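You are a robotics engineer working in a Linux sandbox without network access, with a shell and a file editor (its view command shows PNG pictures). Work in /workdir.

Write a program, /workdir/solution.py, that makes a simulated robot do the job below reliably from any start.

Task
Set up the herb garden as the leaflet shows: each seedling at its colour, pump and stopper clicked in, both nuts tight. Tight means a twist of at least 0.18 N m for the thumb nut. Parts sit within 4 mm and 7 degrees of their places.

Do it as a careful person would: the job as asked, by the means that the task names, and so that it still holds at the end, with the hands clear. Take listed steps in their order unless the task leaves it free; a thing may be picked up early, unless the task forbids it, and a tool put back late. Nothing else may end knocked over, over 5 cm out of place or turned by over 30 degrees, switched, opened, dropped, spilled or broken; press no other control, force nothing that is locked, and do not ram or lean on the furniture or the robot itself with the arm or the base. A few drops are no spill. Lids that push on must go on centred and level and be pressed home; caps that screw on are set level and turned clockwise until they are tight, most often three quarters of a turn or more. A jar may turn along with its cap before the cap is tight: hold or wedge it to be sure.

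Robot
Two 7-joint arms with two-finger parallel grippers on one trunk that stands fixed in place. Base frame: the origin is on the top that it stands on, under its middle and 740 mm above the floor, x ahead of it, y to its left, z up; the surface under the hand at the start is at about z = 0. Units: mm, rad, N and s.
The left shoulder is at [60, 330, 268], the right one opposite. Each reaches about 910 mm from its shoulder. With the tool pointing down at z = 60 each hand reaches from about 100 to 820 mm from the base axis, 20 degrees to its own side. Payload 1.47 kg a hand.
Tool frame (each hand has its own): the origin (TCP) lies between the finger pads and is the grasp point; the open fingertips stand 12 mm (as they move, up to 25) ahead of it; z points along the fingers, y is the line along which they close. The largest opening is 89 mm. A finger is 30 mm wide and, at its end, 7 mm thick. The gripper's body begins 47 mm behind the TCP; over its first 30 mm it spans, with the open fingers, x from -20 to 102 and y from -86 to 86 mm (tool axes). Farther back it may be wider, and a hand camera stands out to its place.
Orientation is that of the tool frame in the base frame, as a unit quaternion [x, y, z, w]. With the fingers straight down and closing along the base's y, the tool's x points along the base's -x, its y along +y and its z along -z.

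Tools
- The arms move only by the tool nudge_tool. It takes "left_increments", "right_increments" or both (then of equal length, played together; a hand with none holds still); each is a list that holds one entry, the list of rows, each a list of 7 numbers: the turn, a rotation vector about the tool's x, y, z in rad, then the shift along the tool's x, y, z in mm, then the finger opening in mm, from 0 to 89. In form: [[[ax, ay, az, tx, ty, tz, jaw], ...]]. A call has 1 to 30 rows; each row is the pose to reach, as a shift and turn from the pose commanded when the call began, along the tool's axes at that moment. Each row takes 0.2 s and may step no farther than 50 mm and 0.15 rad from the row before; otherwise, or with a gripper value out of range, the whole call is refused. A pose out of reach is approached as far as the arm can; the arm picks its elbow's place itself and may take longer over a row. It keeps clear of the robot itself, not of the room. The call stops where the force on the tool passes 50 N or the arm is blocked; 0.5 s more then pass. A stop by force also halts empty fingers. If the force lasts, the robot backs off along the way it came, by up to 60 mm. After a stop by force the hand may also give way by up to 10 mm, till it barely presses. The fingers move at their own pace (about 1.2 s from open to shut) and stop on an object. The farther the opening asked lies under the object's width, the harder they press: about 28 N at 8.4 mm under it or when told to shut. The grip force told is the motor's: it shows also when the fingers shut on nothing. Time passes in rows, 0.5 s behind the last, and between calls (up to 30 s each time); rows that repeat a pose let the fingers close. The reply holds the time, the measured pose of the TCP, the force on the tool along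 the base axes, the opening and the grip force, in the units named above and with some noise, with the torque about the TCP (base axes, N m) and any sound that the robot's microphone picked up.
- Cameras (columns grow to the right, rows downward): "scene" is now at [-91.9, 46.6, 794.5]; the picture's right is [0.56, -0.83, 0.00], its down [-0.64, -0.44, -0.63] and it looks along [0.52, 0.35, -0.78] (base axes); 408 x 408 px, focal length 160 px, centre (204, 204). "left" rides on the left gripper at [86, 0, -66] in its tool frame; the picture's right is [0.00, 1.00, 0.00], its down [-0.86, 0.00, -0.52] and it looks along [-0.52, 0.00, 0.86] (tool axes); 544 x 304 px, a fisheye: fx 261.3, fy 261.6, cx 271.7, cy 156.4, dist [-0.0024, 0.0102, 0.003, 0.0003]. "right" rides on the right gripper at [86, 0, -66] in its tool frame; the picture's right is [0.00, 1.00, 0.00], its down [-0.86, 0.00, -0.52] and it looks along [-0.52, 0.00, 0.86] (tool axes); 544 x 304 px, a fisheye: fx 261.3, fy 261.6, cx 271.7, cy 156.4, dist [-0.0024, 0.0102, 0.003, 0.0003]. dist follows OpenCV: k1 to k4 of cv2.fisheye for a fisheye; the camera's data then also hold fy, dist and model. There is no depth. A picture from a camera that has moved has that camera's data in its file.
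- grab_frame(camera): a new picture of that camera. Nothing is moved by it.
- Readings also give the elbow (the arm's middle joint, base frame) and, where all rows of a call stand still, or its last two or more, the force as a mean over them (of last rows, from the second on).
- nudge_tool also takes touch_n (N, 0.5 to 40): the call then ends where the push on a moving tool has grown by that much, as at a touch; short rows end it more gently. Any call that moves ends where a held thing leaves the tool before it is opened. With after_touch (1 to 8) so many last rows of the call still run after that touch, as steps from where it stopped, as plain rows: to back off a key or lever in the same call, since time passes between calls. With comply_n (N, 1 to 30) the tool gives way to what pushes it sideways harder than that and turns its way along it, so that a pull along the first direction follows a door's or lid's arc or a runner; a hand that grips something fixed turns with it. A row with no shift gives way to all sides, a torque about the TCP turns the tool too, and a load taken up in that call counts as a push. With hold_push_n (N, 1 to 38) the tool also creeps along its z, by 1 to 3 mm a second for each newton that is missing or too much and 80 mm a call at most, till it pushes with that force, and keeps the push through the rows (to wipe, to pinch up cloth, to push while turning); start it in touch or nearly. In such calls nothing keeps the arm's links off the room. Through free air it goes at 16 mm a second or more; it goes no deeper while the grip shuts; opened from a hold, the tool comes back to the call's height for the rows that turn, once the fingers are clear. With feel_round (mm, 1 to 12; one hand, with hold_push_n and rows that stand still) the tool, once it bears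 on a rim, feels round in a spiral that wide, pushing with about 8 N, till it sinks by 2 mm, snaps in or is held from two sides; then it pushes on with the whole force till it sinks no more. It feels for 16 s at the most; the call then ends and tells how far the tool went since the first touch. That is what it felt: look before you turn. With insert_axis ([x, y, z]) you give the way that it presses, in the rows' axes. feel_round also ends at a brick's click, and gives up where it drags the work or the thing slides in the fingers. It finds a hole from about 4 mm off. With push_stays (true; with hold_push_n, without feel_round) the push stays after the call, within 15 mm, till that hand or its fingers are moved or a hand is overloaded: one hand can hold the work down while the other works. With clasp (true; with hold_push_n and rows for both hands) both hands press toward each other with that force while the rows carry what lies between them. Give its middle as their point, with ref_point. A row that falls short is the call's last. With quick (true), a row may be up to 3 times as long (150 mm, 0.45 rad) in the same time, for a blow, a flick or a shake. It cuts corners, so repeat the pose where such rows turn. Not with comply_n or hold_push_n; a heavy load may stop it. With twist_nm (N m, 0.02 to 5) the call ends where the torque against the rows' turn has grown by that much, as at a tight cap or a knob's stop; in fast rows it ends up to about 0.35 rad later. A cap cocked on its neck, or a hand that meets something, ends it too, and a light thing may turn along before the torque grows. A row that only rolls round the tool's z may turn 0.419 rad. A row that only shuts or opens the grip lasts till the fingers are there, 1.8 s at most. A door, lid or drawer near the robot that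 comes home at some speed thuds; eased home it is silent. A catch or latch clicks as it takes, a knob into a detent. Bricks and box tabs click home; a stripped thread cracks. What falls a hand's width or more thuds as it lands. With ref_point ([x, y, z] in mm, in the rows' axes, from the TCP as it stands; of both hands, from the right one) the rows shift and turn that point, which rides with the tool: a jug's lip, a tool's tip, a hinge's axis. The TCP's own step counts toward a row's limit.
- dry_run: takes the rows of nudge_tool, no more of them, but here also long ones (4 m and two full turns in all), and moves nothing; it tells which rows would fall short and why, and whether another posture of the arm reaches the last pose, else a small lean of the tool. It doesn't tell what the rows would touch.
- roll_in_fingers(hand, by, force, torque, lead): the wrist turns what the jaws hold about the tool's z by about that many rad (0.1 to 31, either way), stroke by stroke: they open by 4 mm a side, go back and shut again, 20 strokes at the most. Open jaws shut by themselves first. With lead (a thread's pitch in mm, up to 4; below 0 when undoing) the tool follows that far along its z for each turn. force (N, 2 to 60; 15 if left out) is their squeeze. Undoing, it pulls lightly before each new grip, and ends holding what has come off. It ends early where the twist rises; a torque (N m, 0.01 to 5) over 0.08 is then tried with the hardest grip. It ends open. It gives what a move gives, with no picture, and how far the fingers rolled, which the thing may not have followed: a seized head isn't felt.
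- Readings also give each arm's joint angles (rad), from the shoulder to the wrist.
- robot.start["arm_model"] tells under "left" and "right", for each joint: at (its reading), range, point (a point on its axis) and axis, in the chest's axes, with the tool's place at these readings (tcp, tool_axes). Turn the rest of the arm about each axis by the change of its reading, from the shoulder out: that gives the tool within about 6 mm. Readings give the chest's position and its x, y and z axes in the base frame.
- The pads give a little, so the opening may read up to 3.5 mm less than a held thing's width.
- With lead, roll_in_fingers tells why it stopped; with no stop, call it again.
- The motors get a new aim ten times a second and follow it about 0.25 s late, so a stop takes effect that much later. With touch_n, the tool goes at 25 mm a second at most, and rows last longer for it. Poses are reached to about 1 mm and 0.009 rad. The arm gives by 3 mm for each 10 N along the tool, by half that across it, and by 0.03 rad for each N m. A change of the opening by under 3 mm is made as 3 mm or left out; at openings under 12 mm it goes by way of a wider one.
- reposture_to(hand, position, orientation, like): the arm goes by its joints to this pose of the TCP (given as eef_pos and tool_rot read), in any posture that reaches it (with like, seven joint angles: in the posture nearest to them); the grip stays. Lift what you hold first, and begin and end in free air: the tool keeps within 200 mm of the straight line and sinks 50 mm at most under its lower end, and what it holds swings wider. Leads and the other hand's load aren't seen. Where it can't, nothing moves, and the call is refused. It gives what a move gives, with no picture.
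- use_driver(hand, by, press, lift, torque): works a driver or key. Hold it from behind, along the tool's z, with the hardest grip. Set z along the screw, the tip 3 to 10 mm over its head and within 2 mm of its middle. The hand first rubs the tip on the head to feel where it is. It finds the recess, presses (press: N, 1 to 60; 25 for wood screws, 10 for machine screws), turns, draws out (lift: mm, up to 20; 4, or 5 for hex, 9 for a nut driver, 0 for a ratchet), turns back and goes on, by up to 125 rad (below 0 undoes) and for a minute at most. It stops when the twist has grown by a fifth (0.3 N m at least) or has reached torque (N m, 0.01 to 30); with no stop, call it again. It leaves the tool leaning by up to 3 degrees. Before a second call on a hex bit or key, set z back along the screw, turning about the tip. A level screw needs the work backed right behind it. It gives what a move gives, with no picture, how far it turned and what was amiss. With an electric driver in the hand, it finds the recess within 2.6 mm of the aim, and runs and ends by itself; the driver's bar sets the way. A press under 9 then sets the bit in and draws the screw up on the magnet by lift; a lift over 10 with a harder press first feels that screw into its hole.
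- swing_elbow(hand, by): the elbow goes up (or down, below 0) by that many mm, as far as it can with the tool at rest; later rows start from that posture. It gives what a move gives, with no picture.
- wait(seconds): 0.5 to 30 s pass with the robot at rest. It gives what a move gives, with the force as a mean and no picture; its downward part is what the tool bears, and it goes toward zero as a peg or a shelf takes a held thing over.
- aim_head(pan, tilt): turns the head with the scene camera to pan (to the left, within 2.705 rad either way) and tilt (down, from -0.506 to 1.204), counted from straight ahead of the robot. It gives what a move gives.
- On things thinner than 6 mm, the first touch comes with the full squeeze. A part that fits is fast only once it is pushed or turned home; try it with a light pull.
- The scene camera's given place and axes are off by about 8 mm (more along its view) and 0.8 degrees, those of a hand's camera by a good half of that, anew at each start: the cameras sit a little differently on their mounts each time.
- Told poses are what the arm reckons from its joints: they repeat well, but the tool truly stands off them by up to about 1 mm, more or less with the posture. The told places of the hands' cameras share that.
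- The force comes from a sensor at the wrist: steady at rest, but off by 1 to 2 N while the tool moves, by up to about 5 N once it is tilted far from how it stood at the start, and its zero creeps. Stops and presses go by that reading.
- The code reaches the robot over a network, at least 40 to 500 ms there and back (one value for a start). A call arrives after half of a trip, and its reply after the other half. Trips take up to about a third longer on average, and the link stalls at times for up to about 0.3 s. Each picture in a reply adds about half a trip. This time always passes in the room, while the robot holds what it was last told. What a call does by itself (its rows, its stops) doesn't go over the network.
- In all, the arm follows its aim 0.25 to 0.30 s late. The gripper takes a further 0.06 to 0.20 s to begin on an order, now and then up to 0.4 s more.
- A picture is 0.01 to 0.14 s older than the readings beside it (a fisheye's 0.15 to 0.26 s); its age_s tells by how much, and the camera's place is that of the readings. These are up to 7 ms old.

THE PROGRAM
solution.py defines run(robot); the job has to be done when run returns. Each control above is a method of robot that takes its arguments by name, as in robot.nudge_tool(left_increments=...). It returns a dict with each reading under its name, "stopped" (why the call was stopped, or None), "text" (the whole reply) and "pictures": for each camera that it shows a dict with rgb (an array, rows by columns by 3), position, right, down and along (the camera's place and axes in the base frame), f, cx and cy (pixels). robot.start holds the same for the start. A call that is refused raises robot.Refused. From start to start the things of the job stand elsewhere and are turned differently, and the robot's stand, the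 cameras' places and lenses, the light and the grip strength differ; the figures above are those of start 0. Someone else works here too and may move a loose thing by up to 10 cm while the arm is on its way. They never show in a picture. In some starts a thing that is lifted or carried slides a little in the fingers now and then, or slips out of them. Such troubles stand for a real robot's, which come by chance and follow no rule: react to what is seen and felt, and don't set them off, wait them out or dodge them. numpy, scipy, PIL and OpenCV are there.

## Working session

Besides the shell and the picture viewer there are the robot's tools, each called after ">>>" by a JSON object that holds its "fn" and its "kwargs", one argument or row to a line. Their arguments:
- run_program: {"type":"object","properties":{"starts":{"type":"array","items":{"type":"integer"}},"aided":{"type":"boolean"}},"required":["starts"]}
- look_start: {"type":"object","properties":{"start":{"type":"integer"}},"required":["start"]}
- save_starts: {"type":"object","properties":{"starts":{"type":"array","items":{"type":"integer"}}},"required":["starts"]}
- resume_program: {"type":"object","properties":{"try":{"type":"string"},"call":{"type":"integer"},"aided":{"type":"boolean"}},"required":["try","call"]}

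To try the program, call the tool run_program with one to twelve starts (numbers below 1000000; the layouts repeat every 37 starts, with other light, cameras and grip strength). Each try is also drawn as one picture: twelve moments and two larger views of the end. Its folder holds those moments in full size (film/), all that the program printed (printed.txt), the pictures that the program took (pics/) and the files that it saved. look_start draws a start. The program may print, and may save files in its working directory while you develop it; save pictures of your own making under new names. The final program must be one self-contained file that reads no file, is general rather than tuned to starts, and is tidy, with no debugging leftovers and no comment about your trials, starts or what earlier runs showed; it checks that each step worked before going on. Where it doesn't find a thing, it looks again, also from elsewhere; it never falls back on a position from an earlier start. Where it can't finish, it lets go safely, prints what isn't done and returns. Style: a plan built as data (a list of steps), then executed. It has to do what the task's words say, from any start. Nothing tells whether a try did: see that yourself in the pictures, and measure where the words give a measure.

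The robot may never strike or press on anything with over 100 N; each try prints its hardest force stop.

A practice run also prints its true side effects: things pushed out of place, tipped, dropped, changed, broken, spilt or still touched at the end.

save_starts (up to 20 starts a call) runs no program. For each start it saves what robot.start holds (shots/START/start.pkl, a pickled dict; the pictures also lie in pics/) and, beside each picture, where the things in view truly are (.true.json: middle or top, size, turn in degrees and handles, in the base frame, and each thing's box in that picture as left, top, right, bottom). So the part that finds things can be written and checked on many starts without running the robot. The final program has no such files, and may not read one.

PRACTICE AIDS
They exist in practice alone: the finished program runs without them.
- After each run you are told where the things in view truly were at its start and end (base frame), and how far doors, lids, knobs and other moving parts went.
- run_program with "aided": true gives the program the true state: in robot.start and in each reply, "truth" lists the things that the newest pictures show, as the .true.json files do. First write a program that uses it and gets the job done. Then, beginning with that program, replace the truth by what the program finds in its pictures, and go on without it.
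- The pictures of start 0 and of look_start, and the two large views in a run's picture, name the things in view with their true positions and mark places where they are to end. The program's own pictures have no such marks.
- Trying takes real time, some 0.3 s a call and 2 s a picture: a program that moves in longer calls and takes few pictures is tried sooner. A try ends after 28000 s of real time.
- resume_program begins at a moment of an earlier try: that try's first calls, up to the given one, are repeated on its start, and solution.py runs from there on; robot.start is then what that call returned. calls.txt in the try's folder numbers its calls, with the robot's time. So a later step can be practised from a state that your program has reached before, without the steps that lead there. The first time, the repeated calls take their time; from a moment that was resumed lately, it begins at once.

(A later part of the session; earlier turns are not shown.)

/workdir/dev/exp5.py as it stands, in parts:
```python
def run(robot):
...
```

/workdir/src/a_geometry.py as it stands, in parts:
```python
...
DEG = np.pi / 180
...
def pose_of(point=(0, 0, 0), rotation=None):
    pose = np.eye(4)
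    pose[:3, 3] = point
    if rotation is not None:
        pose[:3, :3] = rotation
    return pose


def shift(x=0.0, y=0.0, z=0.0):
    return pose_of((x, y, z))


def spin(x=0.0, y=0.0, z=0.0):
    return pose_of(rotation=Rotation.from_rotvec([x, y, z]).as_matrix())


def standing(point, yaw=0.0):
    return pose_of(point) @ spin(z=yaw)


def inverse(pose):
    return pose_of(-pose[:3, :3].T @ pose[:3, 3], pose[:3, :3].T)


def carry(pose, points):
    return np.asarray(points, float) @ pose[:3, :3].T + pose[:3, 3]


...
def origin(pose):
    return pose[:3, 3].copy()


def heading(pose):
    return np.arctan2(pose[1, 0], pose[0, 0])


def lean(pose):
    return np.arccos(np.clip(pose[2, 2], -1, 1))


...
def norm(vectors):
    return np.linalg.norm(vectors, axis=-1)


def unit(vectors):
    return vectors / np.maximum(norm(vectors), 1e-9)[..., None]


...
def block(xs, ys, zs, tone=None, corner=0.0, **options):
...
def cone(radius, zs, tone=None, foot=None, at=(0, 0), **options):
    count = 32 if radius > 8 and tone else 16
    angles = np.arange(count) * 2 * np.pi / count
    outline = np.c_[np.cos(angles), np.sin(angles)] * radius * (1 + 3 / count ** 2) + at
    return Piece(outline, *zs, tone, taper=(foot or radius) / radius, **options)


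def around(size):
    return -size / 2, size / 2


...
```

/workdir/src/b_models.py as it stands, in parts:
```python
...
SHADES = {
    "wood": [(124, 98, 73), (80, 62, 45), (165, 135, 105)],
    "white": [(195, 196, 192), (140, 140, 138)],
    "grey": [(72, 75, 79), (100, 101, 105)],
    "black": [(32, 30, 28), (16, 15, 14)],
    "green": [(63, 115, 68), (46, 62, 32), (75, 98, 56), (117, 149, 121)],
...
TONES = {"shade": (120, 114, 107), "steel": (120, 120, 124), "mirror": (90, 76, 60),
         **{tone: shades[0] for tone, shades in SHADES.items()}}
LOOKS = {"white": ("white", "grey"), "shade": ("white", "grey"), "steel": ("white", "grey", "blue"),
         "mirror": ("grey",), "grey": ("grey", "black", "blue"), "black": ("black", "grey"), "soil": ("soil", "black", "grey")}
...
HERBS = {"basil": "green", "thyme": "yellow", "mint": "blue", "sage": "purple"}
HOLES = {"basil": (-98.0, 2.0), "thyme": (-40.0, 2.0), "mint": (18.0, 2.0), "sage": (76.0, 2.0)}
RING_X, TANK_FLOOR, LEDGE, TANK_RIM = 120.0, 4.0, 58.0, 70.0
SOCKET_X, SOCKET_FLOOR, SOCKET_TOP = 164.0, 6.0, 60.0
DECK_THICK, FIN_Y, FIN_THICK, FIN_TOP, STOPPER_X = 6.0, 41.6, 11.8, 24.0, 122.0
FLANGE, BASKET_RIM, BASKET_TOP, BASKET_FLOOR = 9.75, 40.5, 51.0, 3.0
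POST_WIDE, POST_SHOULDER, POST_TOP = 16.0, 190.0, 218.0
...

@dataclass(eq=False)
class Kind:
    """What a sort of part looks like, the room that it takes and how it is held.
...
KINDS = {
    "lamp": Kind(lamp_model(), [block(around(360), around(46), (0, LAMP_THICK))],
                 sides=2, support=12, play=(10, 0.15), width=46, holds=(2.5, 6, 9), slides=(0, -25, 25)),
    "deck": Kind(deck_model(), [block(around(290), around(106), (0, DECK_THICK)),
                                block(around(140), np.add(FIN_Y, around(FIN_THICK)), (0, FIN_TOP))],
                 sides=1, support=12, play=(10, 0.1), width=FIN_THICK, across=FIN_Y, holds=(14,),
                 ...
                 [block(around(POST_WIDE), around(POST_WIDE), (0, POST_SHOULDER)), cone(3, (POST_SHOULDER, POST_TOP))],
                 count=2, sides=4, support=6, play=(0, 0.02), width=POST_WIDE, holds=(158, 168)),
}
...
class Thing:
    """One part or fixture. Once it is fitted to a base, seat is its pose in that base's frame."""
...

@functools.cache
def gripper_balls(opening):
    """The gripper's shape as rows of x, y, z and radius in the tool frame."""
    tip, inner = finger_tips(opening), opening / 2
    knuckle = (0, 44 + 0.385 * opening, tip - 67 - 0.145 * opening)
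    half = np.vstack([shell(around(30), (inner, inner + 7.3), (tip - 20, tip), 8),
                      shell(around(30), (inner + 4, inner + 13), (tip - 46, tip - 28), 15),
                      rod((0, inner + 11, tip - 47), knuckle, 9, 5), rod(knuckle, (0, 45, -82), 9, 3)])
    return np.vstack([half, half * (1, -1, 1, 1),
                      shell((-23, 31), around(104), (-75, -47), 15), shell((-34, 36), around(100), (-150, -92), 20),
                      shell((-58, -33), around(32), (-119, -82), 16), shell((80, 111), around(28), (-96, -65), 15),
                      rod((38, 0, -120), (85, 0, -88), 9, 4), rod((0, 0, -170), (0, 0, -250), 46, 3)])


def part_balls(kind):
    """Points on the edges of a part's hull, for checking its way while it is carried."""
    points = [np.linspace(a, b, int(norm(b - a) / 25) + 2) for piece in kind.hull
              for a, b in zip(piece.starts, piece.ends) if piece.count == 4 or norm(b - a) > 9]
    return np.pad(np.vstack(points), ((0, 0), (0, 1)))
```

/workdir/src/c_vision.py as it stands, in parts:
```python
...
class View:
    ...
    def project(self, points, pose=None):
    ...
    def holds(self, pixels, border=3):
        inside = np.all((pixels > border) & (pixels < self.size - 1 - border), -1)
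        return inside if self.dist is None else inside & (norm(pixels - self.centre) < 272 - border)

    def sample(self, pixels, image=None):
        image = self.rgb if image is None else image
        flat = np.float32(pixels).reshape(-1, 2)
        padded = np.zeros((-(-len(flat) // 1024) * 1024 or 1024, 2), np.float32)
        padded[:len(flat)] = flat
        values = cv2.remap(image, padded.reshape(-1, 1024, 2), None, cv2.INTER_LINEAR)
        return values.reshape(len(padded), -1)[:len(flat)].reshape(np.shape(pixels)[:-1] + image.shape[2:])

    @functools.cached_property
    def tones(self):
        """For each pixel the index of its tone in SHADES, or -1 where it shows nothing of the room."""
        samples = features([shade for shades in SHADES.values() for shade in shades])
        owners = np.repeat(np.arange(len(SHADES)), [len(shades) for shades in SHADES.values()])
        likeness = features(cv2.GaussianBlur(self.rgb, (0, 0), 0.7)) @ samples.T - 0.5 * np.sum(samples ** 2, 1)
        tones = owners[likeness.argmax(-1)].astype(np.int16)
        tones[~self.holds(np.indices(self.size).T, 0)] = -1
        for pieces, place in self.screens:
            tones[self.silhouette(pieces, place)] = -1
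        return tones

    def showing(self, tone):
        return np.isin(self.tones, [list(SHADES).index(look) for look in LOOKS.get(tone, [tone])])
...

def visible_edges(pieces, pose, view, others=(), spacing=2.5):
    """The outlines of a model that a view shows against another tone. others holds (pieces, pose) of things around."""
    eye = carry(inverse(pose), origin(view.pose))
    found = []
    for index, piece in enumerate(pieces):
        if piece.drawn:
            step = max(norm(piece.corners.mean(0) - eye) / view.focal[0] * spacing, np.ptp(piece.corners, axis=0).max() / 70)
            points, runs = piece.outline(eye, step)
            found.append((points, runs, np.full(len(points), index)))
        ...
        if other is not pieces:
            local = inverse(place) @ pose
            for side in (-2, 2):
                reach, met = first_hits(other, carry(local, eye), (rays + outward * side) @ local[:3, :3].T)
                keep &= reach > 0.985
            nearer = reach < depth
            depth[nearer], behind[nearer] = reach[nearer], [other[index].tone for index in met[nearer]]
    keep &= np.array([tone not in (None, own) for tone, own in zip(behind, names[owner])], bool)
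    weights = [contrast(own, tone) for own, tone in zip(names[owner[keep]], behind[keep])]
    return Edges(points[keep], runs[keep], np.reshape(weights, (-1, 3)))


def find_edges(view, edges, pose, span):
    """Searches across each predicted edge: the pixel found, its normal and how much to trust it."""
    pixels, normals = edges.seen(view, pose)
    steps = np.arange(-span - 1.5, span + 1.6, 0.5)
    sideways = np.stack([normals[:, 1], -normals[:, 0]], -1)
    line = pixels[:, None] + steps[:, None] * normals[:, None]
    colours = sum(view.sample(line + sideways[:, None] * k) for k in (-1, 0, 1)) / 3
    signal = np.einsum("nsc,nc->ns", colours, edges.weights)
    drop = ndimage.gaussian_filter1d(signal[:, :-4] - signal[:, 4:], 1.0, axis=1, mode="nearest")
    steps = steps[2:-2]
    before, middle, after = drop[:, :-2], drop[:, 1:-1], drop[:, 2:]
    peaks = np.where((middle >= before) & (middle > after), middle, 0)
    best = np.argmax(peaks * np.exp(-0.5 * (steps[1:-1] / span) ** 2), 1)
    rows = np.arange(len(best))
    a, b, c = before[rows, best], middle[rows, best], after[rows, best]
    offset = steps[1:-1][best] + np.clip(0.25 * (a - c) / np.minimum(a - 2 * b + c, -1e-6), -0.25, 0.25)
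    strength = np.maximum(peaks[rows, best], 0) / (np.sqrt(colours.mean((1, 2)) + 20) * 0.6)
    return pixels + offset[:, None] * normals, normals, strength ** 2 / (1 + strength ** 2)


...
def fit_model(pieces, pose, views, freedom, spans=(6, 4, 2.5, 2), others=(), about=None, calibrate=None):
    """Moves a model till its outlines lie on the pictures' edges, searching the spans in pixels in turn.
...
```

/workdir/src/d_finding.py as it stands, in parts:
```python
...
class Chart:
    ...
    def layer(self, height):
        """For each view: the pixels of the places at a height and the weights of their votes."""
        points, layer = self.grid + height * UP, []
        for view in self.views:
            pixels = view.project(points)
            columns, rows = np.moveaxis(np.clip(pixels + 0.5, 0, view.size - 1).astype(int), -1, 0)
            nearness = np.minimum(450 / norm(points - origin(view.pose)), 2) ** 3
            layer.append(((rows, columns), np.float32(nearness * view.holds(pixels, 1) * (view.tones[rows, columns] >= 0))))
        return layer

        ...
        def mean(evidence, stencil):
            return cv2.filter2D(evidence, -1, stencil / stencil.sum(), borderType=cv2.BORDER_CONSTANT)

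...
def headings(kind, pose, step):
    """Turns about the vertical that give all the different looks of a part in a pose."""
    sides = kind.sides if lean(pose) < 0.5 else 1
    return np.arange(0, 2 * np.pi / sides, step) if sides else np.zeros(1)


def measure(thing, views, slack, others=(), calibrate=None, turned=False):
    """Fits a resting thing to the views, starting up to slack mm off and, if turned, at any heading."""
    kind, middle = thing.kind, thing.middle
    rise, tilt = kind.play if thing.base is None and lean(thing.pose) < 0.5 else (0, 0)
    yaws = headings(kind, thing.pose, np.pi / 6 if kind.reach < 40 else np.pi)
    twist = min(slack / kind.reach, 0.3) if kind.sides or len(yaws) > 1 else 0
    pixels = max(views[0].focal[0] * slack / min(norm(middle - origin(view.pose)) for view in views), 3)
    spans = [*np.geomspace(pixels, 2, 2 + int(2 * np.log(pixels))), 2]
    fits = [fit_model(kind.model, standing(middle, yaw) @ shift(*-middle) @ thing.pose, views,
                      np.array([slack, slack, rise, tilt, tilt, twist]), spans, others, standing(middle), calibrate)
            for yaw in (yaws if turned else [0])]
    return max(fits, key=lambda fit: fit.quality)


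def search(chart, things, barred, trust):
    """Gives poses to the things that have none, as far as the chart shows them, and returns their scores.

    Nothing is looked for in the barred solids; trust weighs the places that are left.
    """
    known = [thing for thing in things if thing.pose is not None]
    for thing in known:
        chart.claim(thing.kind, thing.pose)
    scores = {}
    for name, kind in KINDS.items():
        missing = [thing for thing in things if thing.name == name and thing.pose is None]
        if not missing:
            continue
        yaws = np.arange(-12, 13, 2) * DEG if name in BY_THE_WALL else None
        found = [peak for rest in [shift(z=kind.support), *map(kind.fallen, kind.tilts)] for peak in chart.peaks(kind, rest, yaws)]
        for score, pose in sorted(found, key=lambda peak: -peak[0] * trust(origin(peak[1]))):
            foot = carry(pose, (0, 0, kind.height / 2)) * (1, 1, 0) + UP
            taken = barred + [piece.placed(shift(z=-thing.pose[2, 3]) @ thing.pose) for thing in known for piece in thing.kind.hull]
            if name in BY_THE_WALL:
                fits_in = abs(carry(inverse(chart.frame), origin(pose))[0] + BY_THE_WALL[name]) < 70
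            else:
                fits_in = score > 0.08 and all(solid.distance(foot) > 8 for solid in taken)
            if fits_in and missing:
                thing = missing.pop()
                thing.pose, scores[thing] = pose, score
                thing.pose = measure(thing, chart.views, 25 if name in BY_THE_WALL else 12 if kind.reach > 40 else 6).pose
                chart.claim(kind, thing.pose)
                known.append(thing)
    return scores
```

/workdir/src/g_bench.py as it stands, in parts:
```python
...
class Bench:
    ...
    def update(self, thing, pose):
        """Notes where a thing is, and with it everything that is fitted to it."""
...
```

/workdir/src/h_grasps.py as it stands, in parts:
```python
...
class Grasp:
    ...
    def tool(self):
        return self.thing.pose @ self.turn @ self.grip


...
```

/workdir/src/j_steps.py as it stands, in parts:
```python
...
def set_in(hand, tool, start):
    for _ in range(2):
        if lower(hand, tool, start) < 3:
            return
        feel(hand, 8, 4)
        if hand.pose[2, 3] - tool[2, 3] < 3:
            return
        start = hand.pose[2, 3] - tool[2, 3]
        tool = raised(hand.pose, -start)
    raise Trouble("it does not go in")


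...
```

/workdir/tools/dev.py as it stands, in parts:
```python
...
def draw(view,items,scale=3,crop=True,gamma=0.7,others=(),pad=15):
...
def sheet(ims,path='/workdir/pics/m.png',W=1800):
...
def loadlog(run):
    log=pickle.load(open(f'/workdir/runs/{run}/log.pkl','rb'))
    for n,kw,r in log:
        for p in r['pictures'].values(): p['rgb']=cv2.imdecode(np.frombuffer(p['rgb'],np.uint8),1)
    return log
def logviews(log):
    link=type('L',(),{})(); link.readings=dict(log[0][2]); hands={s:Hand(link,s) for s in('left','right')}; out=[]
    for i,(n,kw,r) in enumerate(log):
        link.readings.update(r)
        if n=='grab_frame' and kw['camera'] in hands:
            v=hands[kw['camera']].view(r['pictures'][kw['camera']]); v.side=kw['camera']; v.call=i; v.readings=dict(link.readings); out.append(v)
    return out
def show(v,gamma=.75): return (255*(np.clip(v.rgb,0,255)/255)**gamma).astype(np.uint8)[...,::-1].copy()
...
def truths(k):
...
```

```bash
cd /workdir; cat >> tools/dev.py <<'E'
def runviews(run):
    import base64
    log=loadlog(run); V=logviews(log); k=int(run.split('start')[1])
    f=[c for c in sorted(glob.glob(f'/workdir/runs/*_start{k}/cache.txt')) if c.split('/')[-2]<=run]
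    if f:
        poses,mounts,spots=pickle.loads(base64.b64decode(list(eval('{'+open(f[-1]).read()+'}').values())[0]))
        for v in V: v.mount[:]=mounts[v.side=='right']
    return log,{v.call:v for v in V}
def crop(v,point,r=50,scale=3,gamma=.75):
    c=np.int32(v.project(np.array(point,float))); im=np.pad(show(v,gamma),((r,r),(r,r),(0,0))); c=np.clip(c,0,v.size-1)
    return cv2.resize(im[c[1]:c[1]+2*r,c[0]:c[0]+2*r],None,fx=scale,fy=scale,interpolation=cv2.INTER_CUBIC)
E
cat > /tmp/a.py <<'E'
exec(open('/workdir/tools/dev.py').read())
log,V=runviews('016_start2'); N=KINDS['nut'].model; ims=[]
for c,p in((569,(557,-20,0)),(571,(557,-20,0)),(603,(401,36,0)),(605,(401,36,0))): ims.append(draw(V[c],[(N,shift(*p))],scale=4,pad=22))
for c in (254,256): ims.append(draw(V[c],[(KINDS['basket'].model,shift(235,-62,0))],scale=2,pad=22))
for c in (581,583,587+1): 
    if c in V: ims.append(crop(V[c],origin(V[c].tool@shift(z=35)),70,3))
sheet(ims,W=1400)
E
python3 /tmp/a.py
```

```text
(no output)
```

View /workdir/pics/m.png

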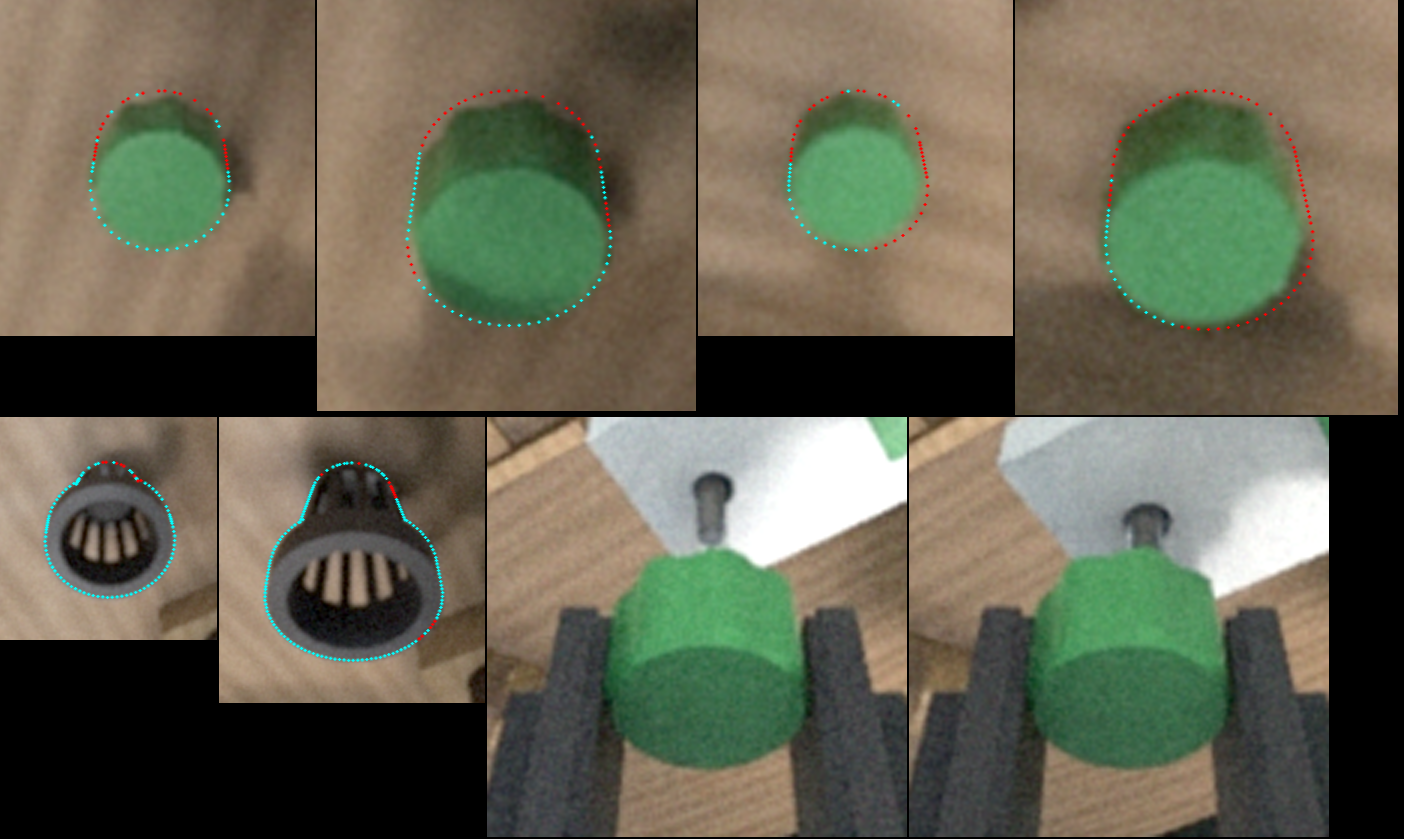

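```bash
cd /workdir; cat > /tmp/a.py <<'E'
exec(open('/workdir/tools/dev.py').read())
log,V=runviews('016_start2'); ims=[]
def held(c,name,pose,cg):
    R={}
    for n,kw,r in log[:cg+1]: R.update(r)
    v=V[c]; T=pose_of(R[v.side+'_eef_pos'],Rotation.from_quat(R[v.side+'_tool_rot']).as_matrix())
    P=v.tool@inverse(T)@pose; im=draw(v,[(KINDS[name].model,P)],scale=2,crop=False); ims.append(im[170:,330:760] if name!='post' else im[100:,330:760])
held(126,'pump',shift(252.7,19.4,0),118); held(356,'basil',shift(359,-155.5,4),349); held(389,'thyme',shift(251.8,-154,4),383); held(197,'stopper',standing((338.9,-41.1,0),heading(V[188].tool)),191)
held(477,'post',standing((205,713,6),-61*DEG),472); held(510,'post',standing((149,682,6),-61*DEG),500)
for c in (467,469): ims.append(draw(V[c],[(KINDS['post'].model,standing((205,713,6),-61*DEG))],scale=2,crop=False)[100:,330:760])
sheet(ims,W=1740)
E
python3 /tmp/a.py
```

```text
(no output)
```

View /workdir/pics/m.png

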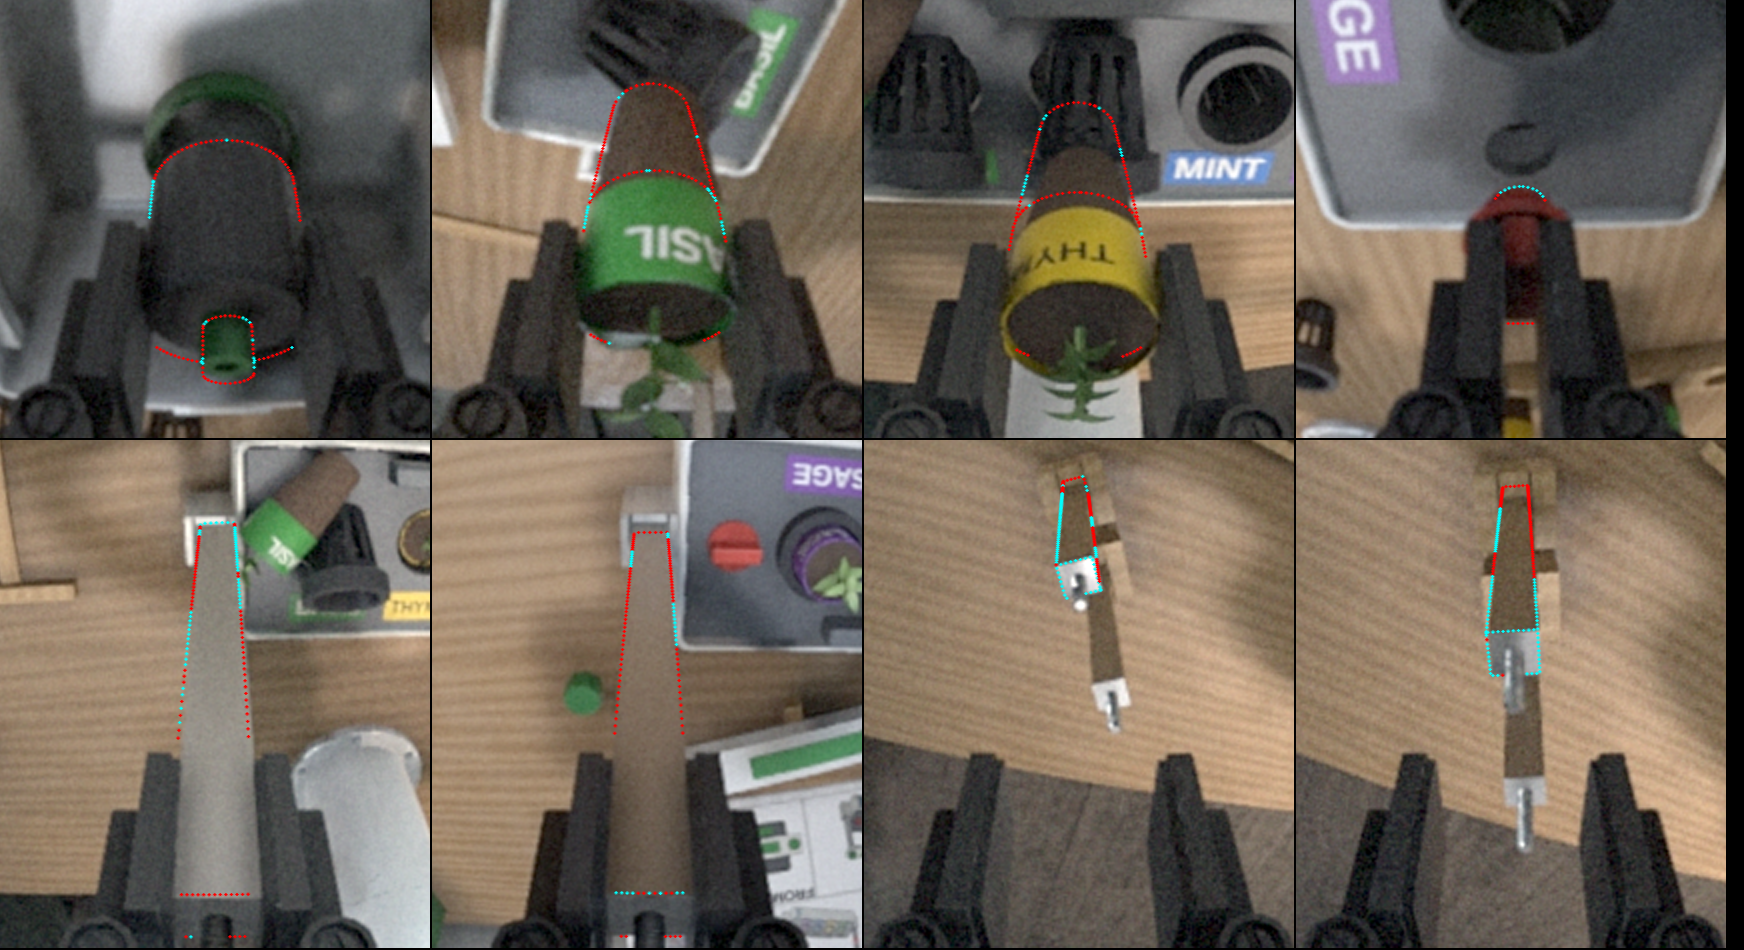

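```bash
cd /workdir; python3 - <<'E'
p='/workdir/src/c_vision.py'; s=open(p).read()
old=s[s.index("@functools.cache\ndef contrast"):s.index("def visible_edges")]
new='''@functools.cache
def contrast(inside, outside):
    """How an edge between two tones shows: colour weights, then a mark for each tone that can only be its inside.

    The weights answer to the inside tone but hardly to shadows on the outside one. A mirror has none.
    """
    if "mirror" in (inside, outside):
        return np.zeros(len(SHADES) + 4)
    own = [tone in LOOKS.get(inside, [inside]) and tone not in LOOKS.get(outside, [outside]) for tone in SHADES]
    inside, outside = np.array(TONES[inside], float), np.array(TONES[outside], float)
    hue = inside - unit(outside) * (inside @ unit(outside))
    return np.r_[unit(hue if norm(hue) > 20 else hue + 0.15 * (inside - outside)), own, 0]


@dataclass
class Edges:
    """Points on a model's visible outlines (model frame), their directions and contrasts."""
    points: np.ndarray
    runs: np.ndarray
    contrasts: np.ndarray

    def seen(self, view, poses):
        """The points' pixels and the outlines' outward normals in the picture, for one pose or a list of them."""
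        turns, shifts = np.swapaxes(poses[..., :3, :3], -1, -2), poses[..., None, :3, 3]
        pixels = view.project(self.points @ turns + shifts)
        run = unit(view.project((self.points + self.runs * 0.5) @ turns + shifts) - pixels)
        return pixels, np.stack([-run[..., 1], run[..., 0]], -1)

    def strength(self, view, pixels, normals, inside, outside):
        """How strongly the colours on both sides of pixels (rows of one for each point) speak for the edges."""
        step, weights = inside - outside, self.contrasts[:, :3]
        drop = np.where(weights.any(1), np.sum(step * weights, -1), 0.6 * norm(step) - 3)
        beyond = view.tones[view.indices(pixels + 2.5 * normals)]
        within = self.contrasts[:, 3:][np.arange(len(weights)), beyond]
        return drop * (1 - 0.9 * within) / (0.6 * np.sqrt((inside + outside).mean(-1) / 2 + 20))


'''
s=s.replace(old,new)
s=s.replace('''    weights = [contrast(own, tone) for own, tone in zip(names[owner[keep]], behind[keep])]
    return Edges(points[keep], runs[keep], np.reshape(weights, (-1, 3)))
''','''    contrasts = [contrast(own, tone) for own, tone in zip(names[owner[keep]], behind[keep])]
    return Edges(points[keep], runs[keep], np.reshape(contrasts, (-1, len(SHADES) + 4)))
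''')
old=s[s.index("def find_edges"):s.index("@dataclass\nclass Fit")]
new='''def trust_in(strength):
    return 1 - 1 / (1 + np.maximum(strength, 0) ** 2)


def find_edges(view, edges, pose, span):
    """Searches across each predicted edge: the pixel found, its normal and how much to trust it."""
    pixels, normals = edges.seen(view, pose)
    steps = np.arange(-span - 1.5, span + 1.6, 0.5)
    sideways = np.stack([normals[:, 1], -normals[:, 0]], -1)
    line = pixels + steps[:, None, None] * normals
    colours = sum(view.sample(line + sideways * k) for k in (-1, 0, 1)) / 3
    colours = ndimage.gaussian_filter1d(colours, 1.0, axis=0, mode="nearest")
    drop = edges.strength(view, pixels, normals, colours[:-4], colours[4:], line[2:-2])
    before, middle, after, steps = drop[:-2], drop[1:-1], drop[2:], steps[3:-3]
    peaks = np.where((middle >= before) & (middle > after), middle, 0)
    best = np.argmax(peaks * np.exp(-0.5 * (steps[:, None] / span) ** 2), 0), np.arange(len(pixels))
    a, b, c = before[best], middle[best], after[best]
    offset = steps[best[0]] + np.clip(0.25 * (a - c) / np.minimum(a - 2 * b + c, -1e-6), -0.25, 0.25)
    return pixels + offset[:, None] * normals, normals, trust_in(peaks[best])


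'''
new='''def trust_in(strength):
    return 1 - 1 / (1 + np.maximum(strength, 0) ** 2)


def find_edges(view, edges, pose, span):
    """Searches across each predicted edge: the pixel found, its normal and how much to trust it."""
    pixels, normals = edges.seen(view, pose)
    steps = np.arange(-span - 1.5, span + 1.6, 0.5)
    sideways = np.stack([normals[:, 1], -normals[:, 0]], -1)
    line = pixels + steps[:, None, None] * normals
    colours = sum(view.sample(line + sideways * k) for k in (-1, 0, 1)) / 3
    colours = ndimage.gaussian_filter1d(colours, 1.0, axis=0, mode="nearest")
    drop, strength = edges.steps(view, line[2:-2], normals, colours[:-4], colours[4:])
    before, middle, after, steps = drop[:-2], drop[1:-1], drop[2:], steps[3:-3]
    peaks = np.where((middle >= before) & (middle > after), strength[1:-1], 0)
    best = np.argmax(peaks * np.exp(-0.5 * (steps[:, None] / span) ** 2), 0), np.arange(len(pixels))
    a, b, c = before[best], middle[best], after[best]
    offset = steps[best[0]] + np.clip(0.25 * (a - c) / np.minimum(a - 2 * b + c, -1e-6), -0.25, 0.25)
    return pixels + offset[:, None] * normals, normals, trust_in(peaks[best])


def sweep(pieces, pose, views, reach, others=(), about=None):
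    """The pose with the strongest edges among many that lie within reach along and about the axes of about."""
    about = pose if about is None else about
    steps = (2 * (np.arange(1500)[:, None] * np.sqrt([2, 3, 5, 7, 11, 13]) + 0.5) % 2 - 1) * reach
    outlines = [(view, visible_edges(pieces, pose, view, others, 5.0)) for view in views]
    for width in (1, 0.3):
        moves = np.tile(np.eye(4), (len(steps), 1, 1))
        moves[:, :3, 3], moves[:, :3, :3] = steps[:, :3], Rotation.from_rotvec(steps[:, 3:]).as_matrix()
        poses, scores = about @ moves @ inverse(about) @ pose, np.zeros(len(steps))
        for view, edges in outlines:
            if len(edges.points):
                pixels, normals = edges.seen(view, poses)
                sides = (view.sample(pixels + normals * k, view.blurred) for k in (-1.5, 1.5))
                scores += trust_in(0.6 * edges.steps(view, pixels, normals, *sides)[1]).sum(1)
        order = np.argsort(-scores)
        steps = (steps[order[:6], None] + 0.15 * steps[:100]).reshape(-1, 6)
    return poses[order[0]]


'''.replace("    for width in (1, 0.3):","    for _ in range(2):")
s=s.replace(old,new)
s=s.replace('''    def strength(self, view, pixels, normals, inside, outside):
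        """How strongly the colours on both sides of pixels (rows of one for each point) speak for the edges."""''','''    def steps(self, view, pixels, normals, inside, outside):
        """The steps in colour across pixels (rows of one for each point) and how strongly they speak for the edges."""''')
s=s.replace("        return drop * (1 - 0.9 * within) / (0.6","        return drop, drop * (1 - 0.9 * within) / (0.6")
s=s.replace('''    def sample(self''','''    def indices(self, pixels):
        """The rows and columns nearest to pixels."""
        return tuple(np.moveaxis(np.clip(pixels + 0.5, 0, self.size - 1).astype(int), -1, 0)[::-1])

    def sample(self''')
s=s.replace('''    @functools.cached_property
    def tones''','''    @functools.cached_property
    def blurred(self):
        return cv2.GaussianBlur(self.rgb, (0, 0), 1.0)

    @functools.cached_property
    def tones''')
open(p,'w').write(s)

p='/workdir/src/d_finding.py'; s=open(p).read()
s=s.replace('''            columns, rows = np.moveaxis(np.clip(pixels + 0.5, 0, view.size - 1).astype(int), -1, 0)
''','''            where = view.indices(pixels)
''').replace("layer.append(((rows, columns), np.float32(nearness * view.holds(pixels, 1) * (view.tones[rows, columns] >= 0))))","layer.append((where, np.float32(nearness * view.holds(pixels, 1) * (view.tones[where] >= 0))))")
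old=s[s.index("def measure("):s.index("def search(")]
new='''def measure(thing, views, slack, others=(), calibrate=None, turned=False):
    """Fits a resting thing to the views, starting up to slack mm off and, if turned, at any heading."""
    kind, middle = thing.kind, thing.middle
    rise, tilt = kind.play if thing.base is None and lean(thing.pose) < 0.5 else (0, 0)
    yaws = headings(kind, thing.pose, np.pi / 6 if kind.reach < 40 else np.pi)
    twist = min(slack / kind.reach, 0.3) if kind.sides or len(yaws) > 1 else 0
    freedom, about = np.array([slack, slack, rise, tilt, tilt, twist]), standing(middle)
    pixels = max(views[0].focal[0] * slack / min(norm(middle - origin(view.pose)) for view in views), 3)
    fits = []
    for yaw in yaws if turned else [0]:
        start = standing(middle, yaw) @ shift(*-middle) @ thing.pose
        starts = [(start, [*np.geomspace(pixels, 2, 2 + int(2 * np.log(pixels))), 2])]
        if calibrate is None and len(views) < 4:
            starts.append((sweep(kind.model, start, views, freedom * (1, 1, 0, 0, 0, 1), others, about), (3, 2, 2)))
        fits += [fit_model(kind.model, pose, views, freedom, spans, others, standing(carry(pose, (0, 0, kind.height / 2))), calibrate)
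                 for pose, spans in starts]
    return max(fits, key=lambda fit: fit.quality)


'''
s=s.replace(old,new); open(p,'w').write(s)

p='/workdir/src/b_models.py'; s=open(p).read()
s=s.replace("120.0, 4.0, 58.0, 70.0","120.0, 4.0, 60.0, 70.0").replace("9.75, 40.5, 51.0, 3.0","9.0, 40.0, 51.0, 3.0").replace("support=6, play=(0, 0.02),","support=6,")
open(p,'w').write(s)
E
cat > /tmp/ev2.py <<'E'
exec(open('/workdir/tools/dev.py').read()); import re,time,collections
rng=np.random.default_rng(0); res=collections.defaultdict(list)
for run in sys.argv[1:]:
    log,V=runviews(run); k=int(run.split('start')[1]); T=truths(k); lines=open(f'runs/{run}/notes.txt').read().split('\n'); gone=[]
    for i,l in enumerate(lines):
        w=l.split()
        if len(w)>3 and w[2]=='pick' and ' locate ' in lines[i+1] and ' locate ' in lines[i+2]:
            name=w[3]; at=np.array(re.search(r'at \[(.*)\]',l)[1].split(),float); c=[int(lines[i+j].split()[0]) for j in (1,2)]
            tt=[(norm(origin(P)-at),P) for n,P,t in T if n==name]
            if not tt or min(x[0] for x in tt)>18: continue
            P=min(tt,key=lambda x:x[0])[1]; oth=[(KINDS[n].model,Q) for n,Q,t in T if Q is not P and norm(origin(Q)-origin(P))<200+KINDS[n].reach and not any(Q is g for g in gone)]; gone.append(P)
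            for rep in range(2):
                th=Thing(name,shift(*rng.uniform(-9,9,2),0)@P@spin(z=rng.uniform(-.1,.1)*(name!='pump'))); t0=time.time()
                f=measure(th,[V[c[0]]],14,oth,turned=True); th.pose=f.pose; g=measure(th,[V[x] for x in c],4,oth)
                h=KINDS[name].height; e=[norm((carry(x.pose,(0,0,h/2))-carry(P,(0,0,h/2)))[:2]) for x in (f,g)]
                res[name if name not in HERBS else 'herb'].append((*e,f.quality,g.quality,time.time()-t0))
                if max(e)>2.5: print(run,c,name,np.round(e,1),round(f.quality,2),round(g.quality,2))
for n,r in res.items(): print(n,len(r),'mean',np.mean(r,0),'max',np.max(r,0)[:2],'minq',np.min(r,0)[2:4])
E
timeout 550 python3 /tmp/ev2.py 016_start2 016_start3 016_start6 016_start23
```

```text
016_start2 [113, 115] pump [2.7 2.6] 0.61 0.57
016_start2 [113, 115] pump [2.7 2.6] 0.61 0.57
016_start2 [495, 497] post [3.8 0.2] 0.69 0.67
016_start3 [510, 512] post [14.6 14.6] 0.61 0.66
016_start3 [510, 512] post [14.6 14.6] 0.61 0.66
016_start3 [583, 585] nut [7.6 1.2] 0.38 0.38
016_start3 [617, 619] nut [2.5 1.9] 0.41 0.49
016_start3 [617, 619] nut [2.5 1.9] 0.41 0.48
016_start6 [271, 273] basket [2.7 2.7] 0.93 0.89
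016_start6 [271, 273] basket [2.7 2.6] 0.92 0.88
016_start6 [352, 354] mint [2.  2.7] 0.8 0.72
016_start6 [352, 354] mint [2.  2.7] 0.79 0.71
016_start6 [490, 492] nut [3.2 1.8] 0.47 0.43
016_start6 [490, 492] nut [3.3 1.8] 0.48 0.42
016_start23 [491, 493] lamp [3.9 2. ] 0.84 0.79
016_start23 [491, 493] lamp [3.8 1.9] 0.84 0.79
016_start23 [522, 524] nut [2.7 1.9] 0.37 0.39
016_start23 [522, 524] nut [2.7 1.9] 0.38 0.39
pump 4 mean [2.37 2.42 0.63 0.58 0.51] max [2.71 2.63] minq [0.61 0.57]
deck 8 mean [0.91 0.91 0.7  0.7  0.98] max [1.26 1.17] minq [0.67 0.67]
basket 30 mean [1.3  1.37 0.88 0.83 0.18] max [2.67 2.65] minq [0.78 0.38]
herb 30 mean [1.15 1.13 0.67 0.66 0.15] max [2.04 2.68] minq [0.49 0.51]
post 16 mean [2.86 2.51 0.67 0.66 0.27] max [14.63 14.64] minq [0.52 0.48]
lamp 8 mean [1.54 1.12 0.89 0.83 0.4 ] max [3.85 2.04] minq [0.84 0.79]
nut 16 mean [2.34 1.45 0.45 0.44 0.1 ] max [7.62 2.07] minq [0.35 0.38]
```

```bash
cd /workdir; cat > /tmp/a.py <<'E'
exec(open('/workdir/tools/dev.py').read())
ims=[]
def one(V,c,name,P,sc,slack=14):
    th=Thing(name,P); f=measure(th,[V[x] for x in c],slack); print(name,origin(f.pose),f.quality)
    for x in c: ims.append(draw(V[x],[(th.kind.model,f.pose)],scale=sc,pad=14))
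log,V=runviews('016_start2'); one(V,[113,115],'pump',shift(254,22,0),4)
log,V=runviews('016_start3'); one(V,[583,585],'nut',shift(480,-142,0),5);  one(V,[617,619],'nut',shift(397,-159,0),5); one(V,[510,512],'post',standing((352,450,6),-85*DEG),2)
sheet(ims,W=1500)
E
python3 /tmp/a.py; grep -E "^ (50|51)[0-9] " runs/016_start3/notes.txt | cut -c1-150
```

```text
pump [252.69  19.48   0.  ] 0.5770922905535608
nut [ 480.25 -142.88    0.  ] 0.3939499428048196
nut [ 397.03 -157.18    0.  ] 0.5009389221443246
post [354.39 435.92   6.  ] 0.6210339255821498
 501  1001 lowered left p[310.0 -67.7 241.5] F[0.5 0.0 -0.5] M[-0.04 0.11 0.00] w15.9 g23.9 off[-0.2 0.6 52.1] 
 502  1019 felt left p[309.8 -68.2 239.8] F[1.9 0.8 6.8] M[0.14 -0.07 0.00] w15.9 g23.3 off[0.0 0.0 0.0] {"left joints allow a turn about the tool's z
 505  1023 FAIL it does not go in
 505  1023 STEP post 120
 505  1023 pick post left c1.0 pitch 10 at [355.9 449.2 6.0]
 510  1032 locate post q0.54 n157 [0.7 -14.8 0.3][-1.8 -0.1 11.5] at [358.8 434.6 6.0] sp[1.2 0.3 0.0 0.4 0.8 1.8]
 512  1034 locate post q0.58 n340 [-1.4 0.3 0.0][0.1 0.4 0.8] at [357.3 434.5 6.0] sp[0.6 0.2 0.0 0.2 0.4 1.0]
 515  1041 gripped left p[357.4 436.8 190.9] F[0.8 0.2 -0.7] M[0.04 0.13 0.00] w15.9 g24.7 off[0.5 0.4 -0.1] 
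 517  1045 lifted left p[357.4 436.4 283.1] F[0.7 0.0 -1.3] M[0.00 0.09 -0.01] w15.9 g24.6 
```

View /workdir/pics/m.png

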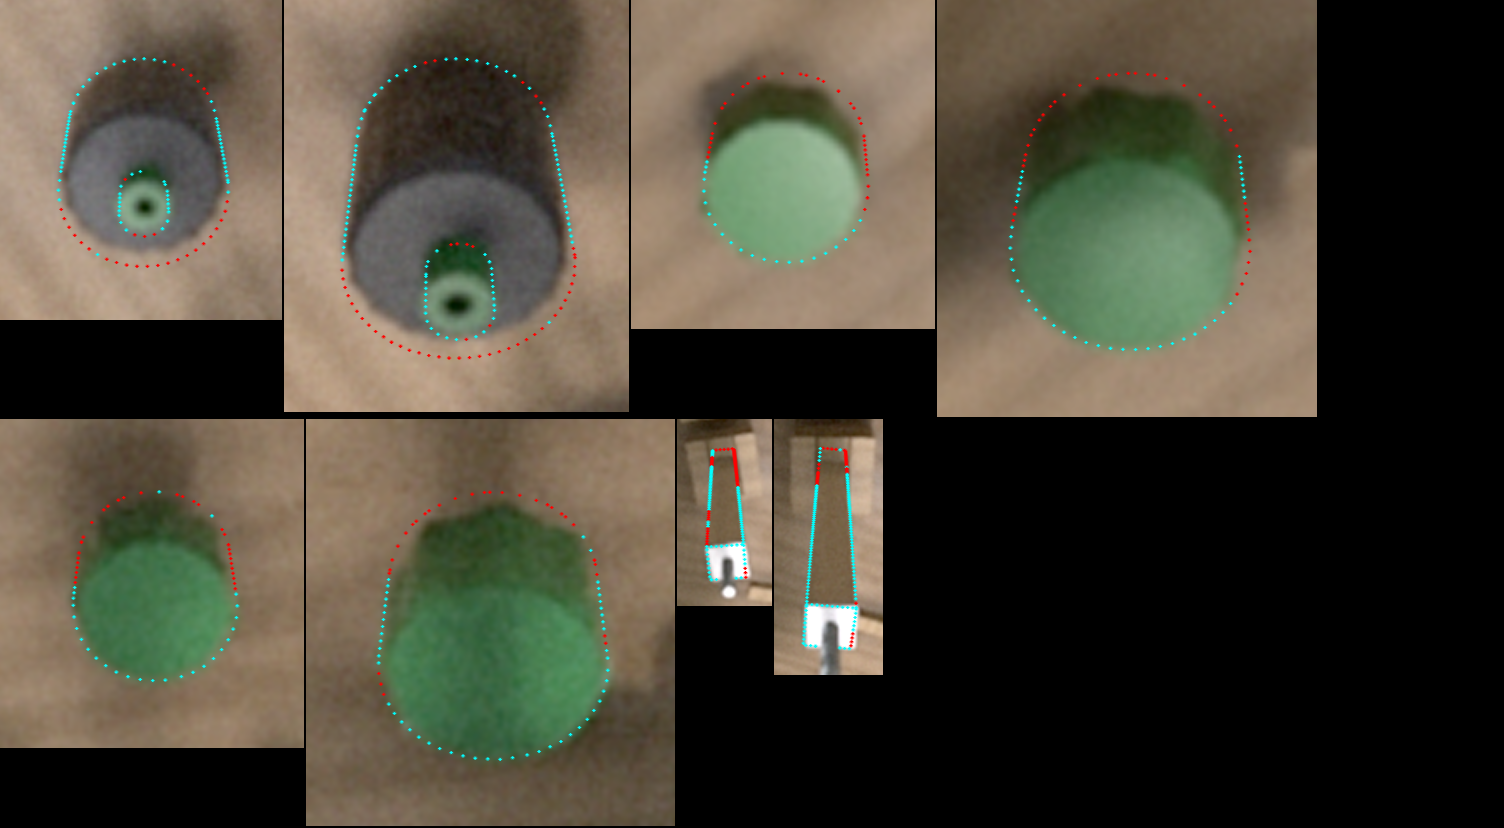

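```bash
cd /workdir; cat > /tmp/dims.py <<'E'
exec(open('/workdir/tools/dev.py').read()); import re,collections
from scipy.optimize import minimize
cases=collections.defaultdict(list)
for run in ['016_start2','016_start3','016_start6','016_start23']:
    log,V=runviews(run); k=int(run.split('start')[1]); T=truths(k); lines=open(f'runs/{run}/notes.txt').read().split('\n'); first=True
    for i,l in enumerate(lines):
        w=l.split()
        if len(w)>3 and w[2]=='pick' and ' locate ' in lines[i+1]:
            name=w[3]; ls=[lines[i+j] for j in (1,2) if ' locate ' in lines[i+j]]; vs=[V[int(x.split()[0])] for x in ls]; at=np.array(re.search(r'at \[([^]]*)\]',ls[-1])[1].split(),float)
            P=shift(*at)
            if name=='pump' and at[2]>5: P=[Q for n,Q,t in T if n=='pump'][0]
            if name in HERBS: P[2,3]=min([Q for n,Q,t in T if n==name],key=lambda Q:0)[2,3]
            if name in('pump','nut','stopper','basket') or name in HERBS:
                th=Thing(name,P); f=measure(th,vs,14,turned=True); cases['herb' if name in HERBS else name].append((name,f.pose,vs))
def tune(key,make,x0):
    cs=cases[key][:8]; poses=[c[1] for c in cs]
    def score(x,refit=False):
        q=[]
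        for i,(n,_,vs) in enumerate(cs):
            f=fit_model(make(x,n),poses[i],vs,np.array([3,3,0,0,0,.1*(key in('stopper','pump'))]),(3,2) if refit else (2.5,),about=standing(origin(poses[i]))); q.append(f.quality)
            if refit: poses[i]=f.pose
        return np.mean(q)
    x=np.array(x0,float); best=score(x,True); print(key,len(cs),best)
    for st in(1,1,.5,.5,.25):
        for j in range(len(x)):
            for d in(st,-st):
                y=x.copy(); y[j]+=d; s=score(y)
                if s>best: x,best=y,s; break
        best=score(x,True)
    print(key,x,best,flush=True)
if sys.argv[1]=='a':
  tune('pump',lambda x,n:[cone(x[0],(0,x[1]),'black',foot=x[4]),cone(x[2],(x[1],x[3]),'green')],[17,35,4.75,46,17])
  tune('nut',lambda x,n:[cone(x[0],(x[1]-3,x[1]),'green'),cone(x[2],(0,x[1]-3),'green',drawn=False)],[13.4,19,12.5])
  tune('stopper',lambda x,n:[cone(x[0],(x[1],x[2]),'red'),block(around(x[3]),around(x[4]),(x[2],x[5]),'red'),cone(8,(0,x[1]),'red',foot=6)],[13,9,12,21.75,6.75,26])
else:
  tune('herb',lambda x,n:[cone(x[0],(x[1],x[2]),HERBS[n],foot=x[3]),cone(x[3]-.05,(0,x[1]),'soil',foot=x[4]),cone(9,(70,86),'green',drawn=False)],[16.9,39,64.5,15.35,11])
  tune('basket',lambda x,n:[cone(x[0],(x[1],x[2]),'black'),cone(x[3],(0,x[1]),'black',foot=x[4])],[23.6,40,51,19.5,14])
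E
export OMP_NUM_THREADS=1; (timeout 550 python3 /tmp/dims.py a > /tmp/f1 2>&1 &  timeout 550 python3 /tmp/dims.py b > /tmp/f2 2>&1; wait); cat /tmp/f1 /tmp/f2
```

```text
pump 4 0.7045718000527551
pump [16.25 34.5   4.75 45.25 16.5 ] 0.8511708164112826
nut 8 0.64393596948384
nut [11.9 19.  14.5] 0.9044294985847442
stopper 4 0.7836852597614755
stopper [13.    9.25 12.   20.    7.75 26.  ] 0.8096746057418851
herb 8 0.6500168727587202
herb [16.9  39.5  64.   15.85 11.  ] 0.6637584343875619
basket 8 0.8441558455800235
basket [23.6  39.25 51.25 20.   14.25] 0.8569862201473424
```

```bash
cd /workdir; sed 's/ sp\[.*//; s/ M\[[^]]*\]//' runs/016_start6/notes.txt | awk '$1>=230 && $1<=275' | cut -c1-170; echo; sed 's/ sp\[.*//' runs/016_start3/notes.txt | awk '$1<=190' | grep -v "gripped\|lifted" | cut -c1-150;  echo; sed 's/ sp\[.*//' runs/016_start23/notes.txt | awk '$1<=126' | cut -c1-150
```

```text
 230   406 locate deck q0.25 n265 [1.8 0.3 0.0][0.0 0.0 -0.3] at [270.0 -235.1 58.0]
 230   406 FAIL the deck is not where it was
 230   406 STEP basket 59
 230   406 pick basket right c0.7 pitch 10 at [574.9 -350.4 0.0]
 234   414 locate basket q0.93 n99 [-2.8 -2.2 0.0][0.0 0.0 0.0] at [574.4 -354.0 0.0]
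 236   416 locate basket q0.88 n246 [0.1 -0.2 0.0][0.0 0.0 0.0] at [574.6 -354.0 0.0]
 239   420 gripped right p[576.7 -354.0 67.6] F[0.5 0.3 -1.1] w47.5 g18.3 off[-0.0 0.1 0.8] 
 241   424 lifted right p[576.7 -354.1 108.1] F[0.7 0.2 -1.0] w47.5 g18.2 
 246   430 load basket q0.81 n139 [2.3 0.3 -0.6][0.1 -2.3 -0.0]
 246   430 locate deck q0.36 n475 [0.9 -1.8 0.0][0.0 0.0 0.2] at [267.8 -235.7 58.0]
 254   440 locate deck q0.42 n456 [-0.5 0.2 0.0][0.0 0.0 -0.2] at [267.7 -235.2 58.0]
 254   440 locate basket q0.72 n83 [0.5 0.8 0.0][0.0 0.0 0.0] at [207.9 -158.6 23.5]
 254   440 STEP basket 62
 254   440 pick basket right c1.4 pitch 10 at [483.6 -574.8 0.0]
 259   449 locate basket q0.89 n99 [-1.7 -4.1 0.0][0.0 0.0 0.0] at [485.2 -579.0 0.0]
 261   451 locate basket q0.40 n244 [0.0 -0.0 0.0][0.0 0.0 0.0] at [485.2 -579.0 0.0]
 264   456 gripped right p[487.4 -580.2 66.3] F[0.4 0.3 -1.1] w43.3 g0.1 off[0.4 -0.1 -0.5] 
 264   456 FAIL the fingers missed the basket
 264   456 STEP basket 63
 264   456 pick basket right c0.6 pitch 10 at [485.2 -579.0 0.0]
 267   459 locate basket q0.12 n97 [-3.0 -6.6 0.0][0.0 0.0 0.0] at [487.6 -585.9 0.0]
 267   459 FAIL the basket is not where it was
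 267   459 STEP basket 64
 267   459 pick basket right c0.9 pitch 0 at [668.0 -575.7 0.0]
 271   465 locate basket q0.93 n88 [0.2 -0.1 0.0][0.0 0.0 0.0] at [668.1 -575.6 0.0]
 273   467 locate basket q0.90 n226 [0.1 0.1 0.0][0.0 0.0 0.0] at [668.1 -575.5 0.0]

 150   345 STEP pump 91
 150   345 FAIL no hand can take the pump to its place
 150   345 STEP deck 99
 150   345 pick deck left c6.2 pitch 0 at [346.2 345.7 11.4]
 162   376 locate deck q0.73 n461 [-0.8 1.4 2.4][-2.0 -0.7 -1.4] at [345.4 347.0 13.9]
 164   379 locate deck q0.72 n979 [-0.1 -0.1 -0.5][-0.1 0.2 -0.0] at [345.4 346.9 13.4]
 173   396 load deck q0.75 n584 [-1.1 -1.5 0.5][0.2 -0.2 0.0]
 175   400 stood left p[233.0 557.6 49.9] F[-0.1 -0.5 -0.3] M[-0.08 -0.05 -0.03] w11.9 g26.5 off[-0.5 -0.1 11.2] 
 177   403 pick deck left c2.2 pitch 20 at [190.2 513.4 0.0]
 181   410 locate deck q0.71 n453 [1.3 2.9 7.3][-0.1 -3.0 -0.4] at [193.0 512.1 7.3]
 183   412 locate deck q0.75 n1005 [0.1 -0.1 -0.0][-0.1 -0.0 0.1] at [192.9 512.1 7.3]

 121   236 STEP pump 48
 121   236 pick pump right c4.9 pitch 50 at [194.6 -126.8 17.2]
 126   253 locate pump q0.87 n57 [-0.0 -3.1 38.1][-179.1 0.0 -0.0] at [195.5 -88.6 17.2]
 126   253 FAIL the pump needs another grasp
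 126   253 STEP deck 59
 126   253 pick deck left c5.3 pitch 20 at [287.6 488.2 10.8]
```

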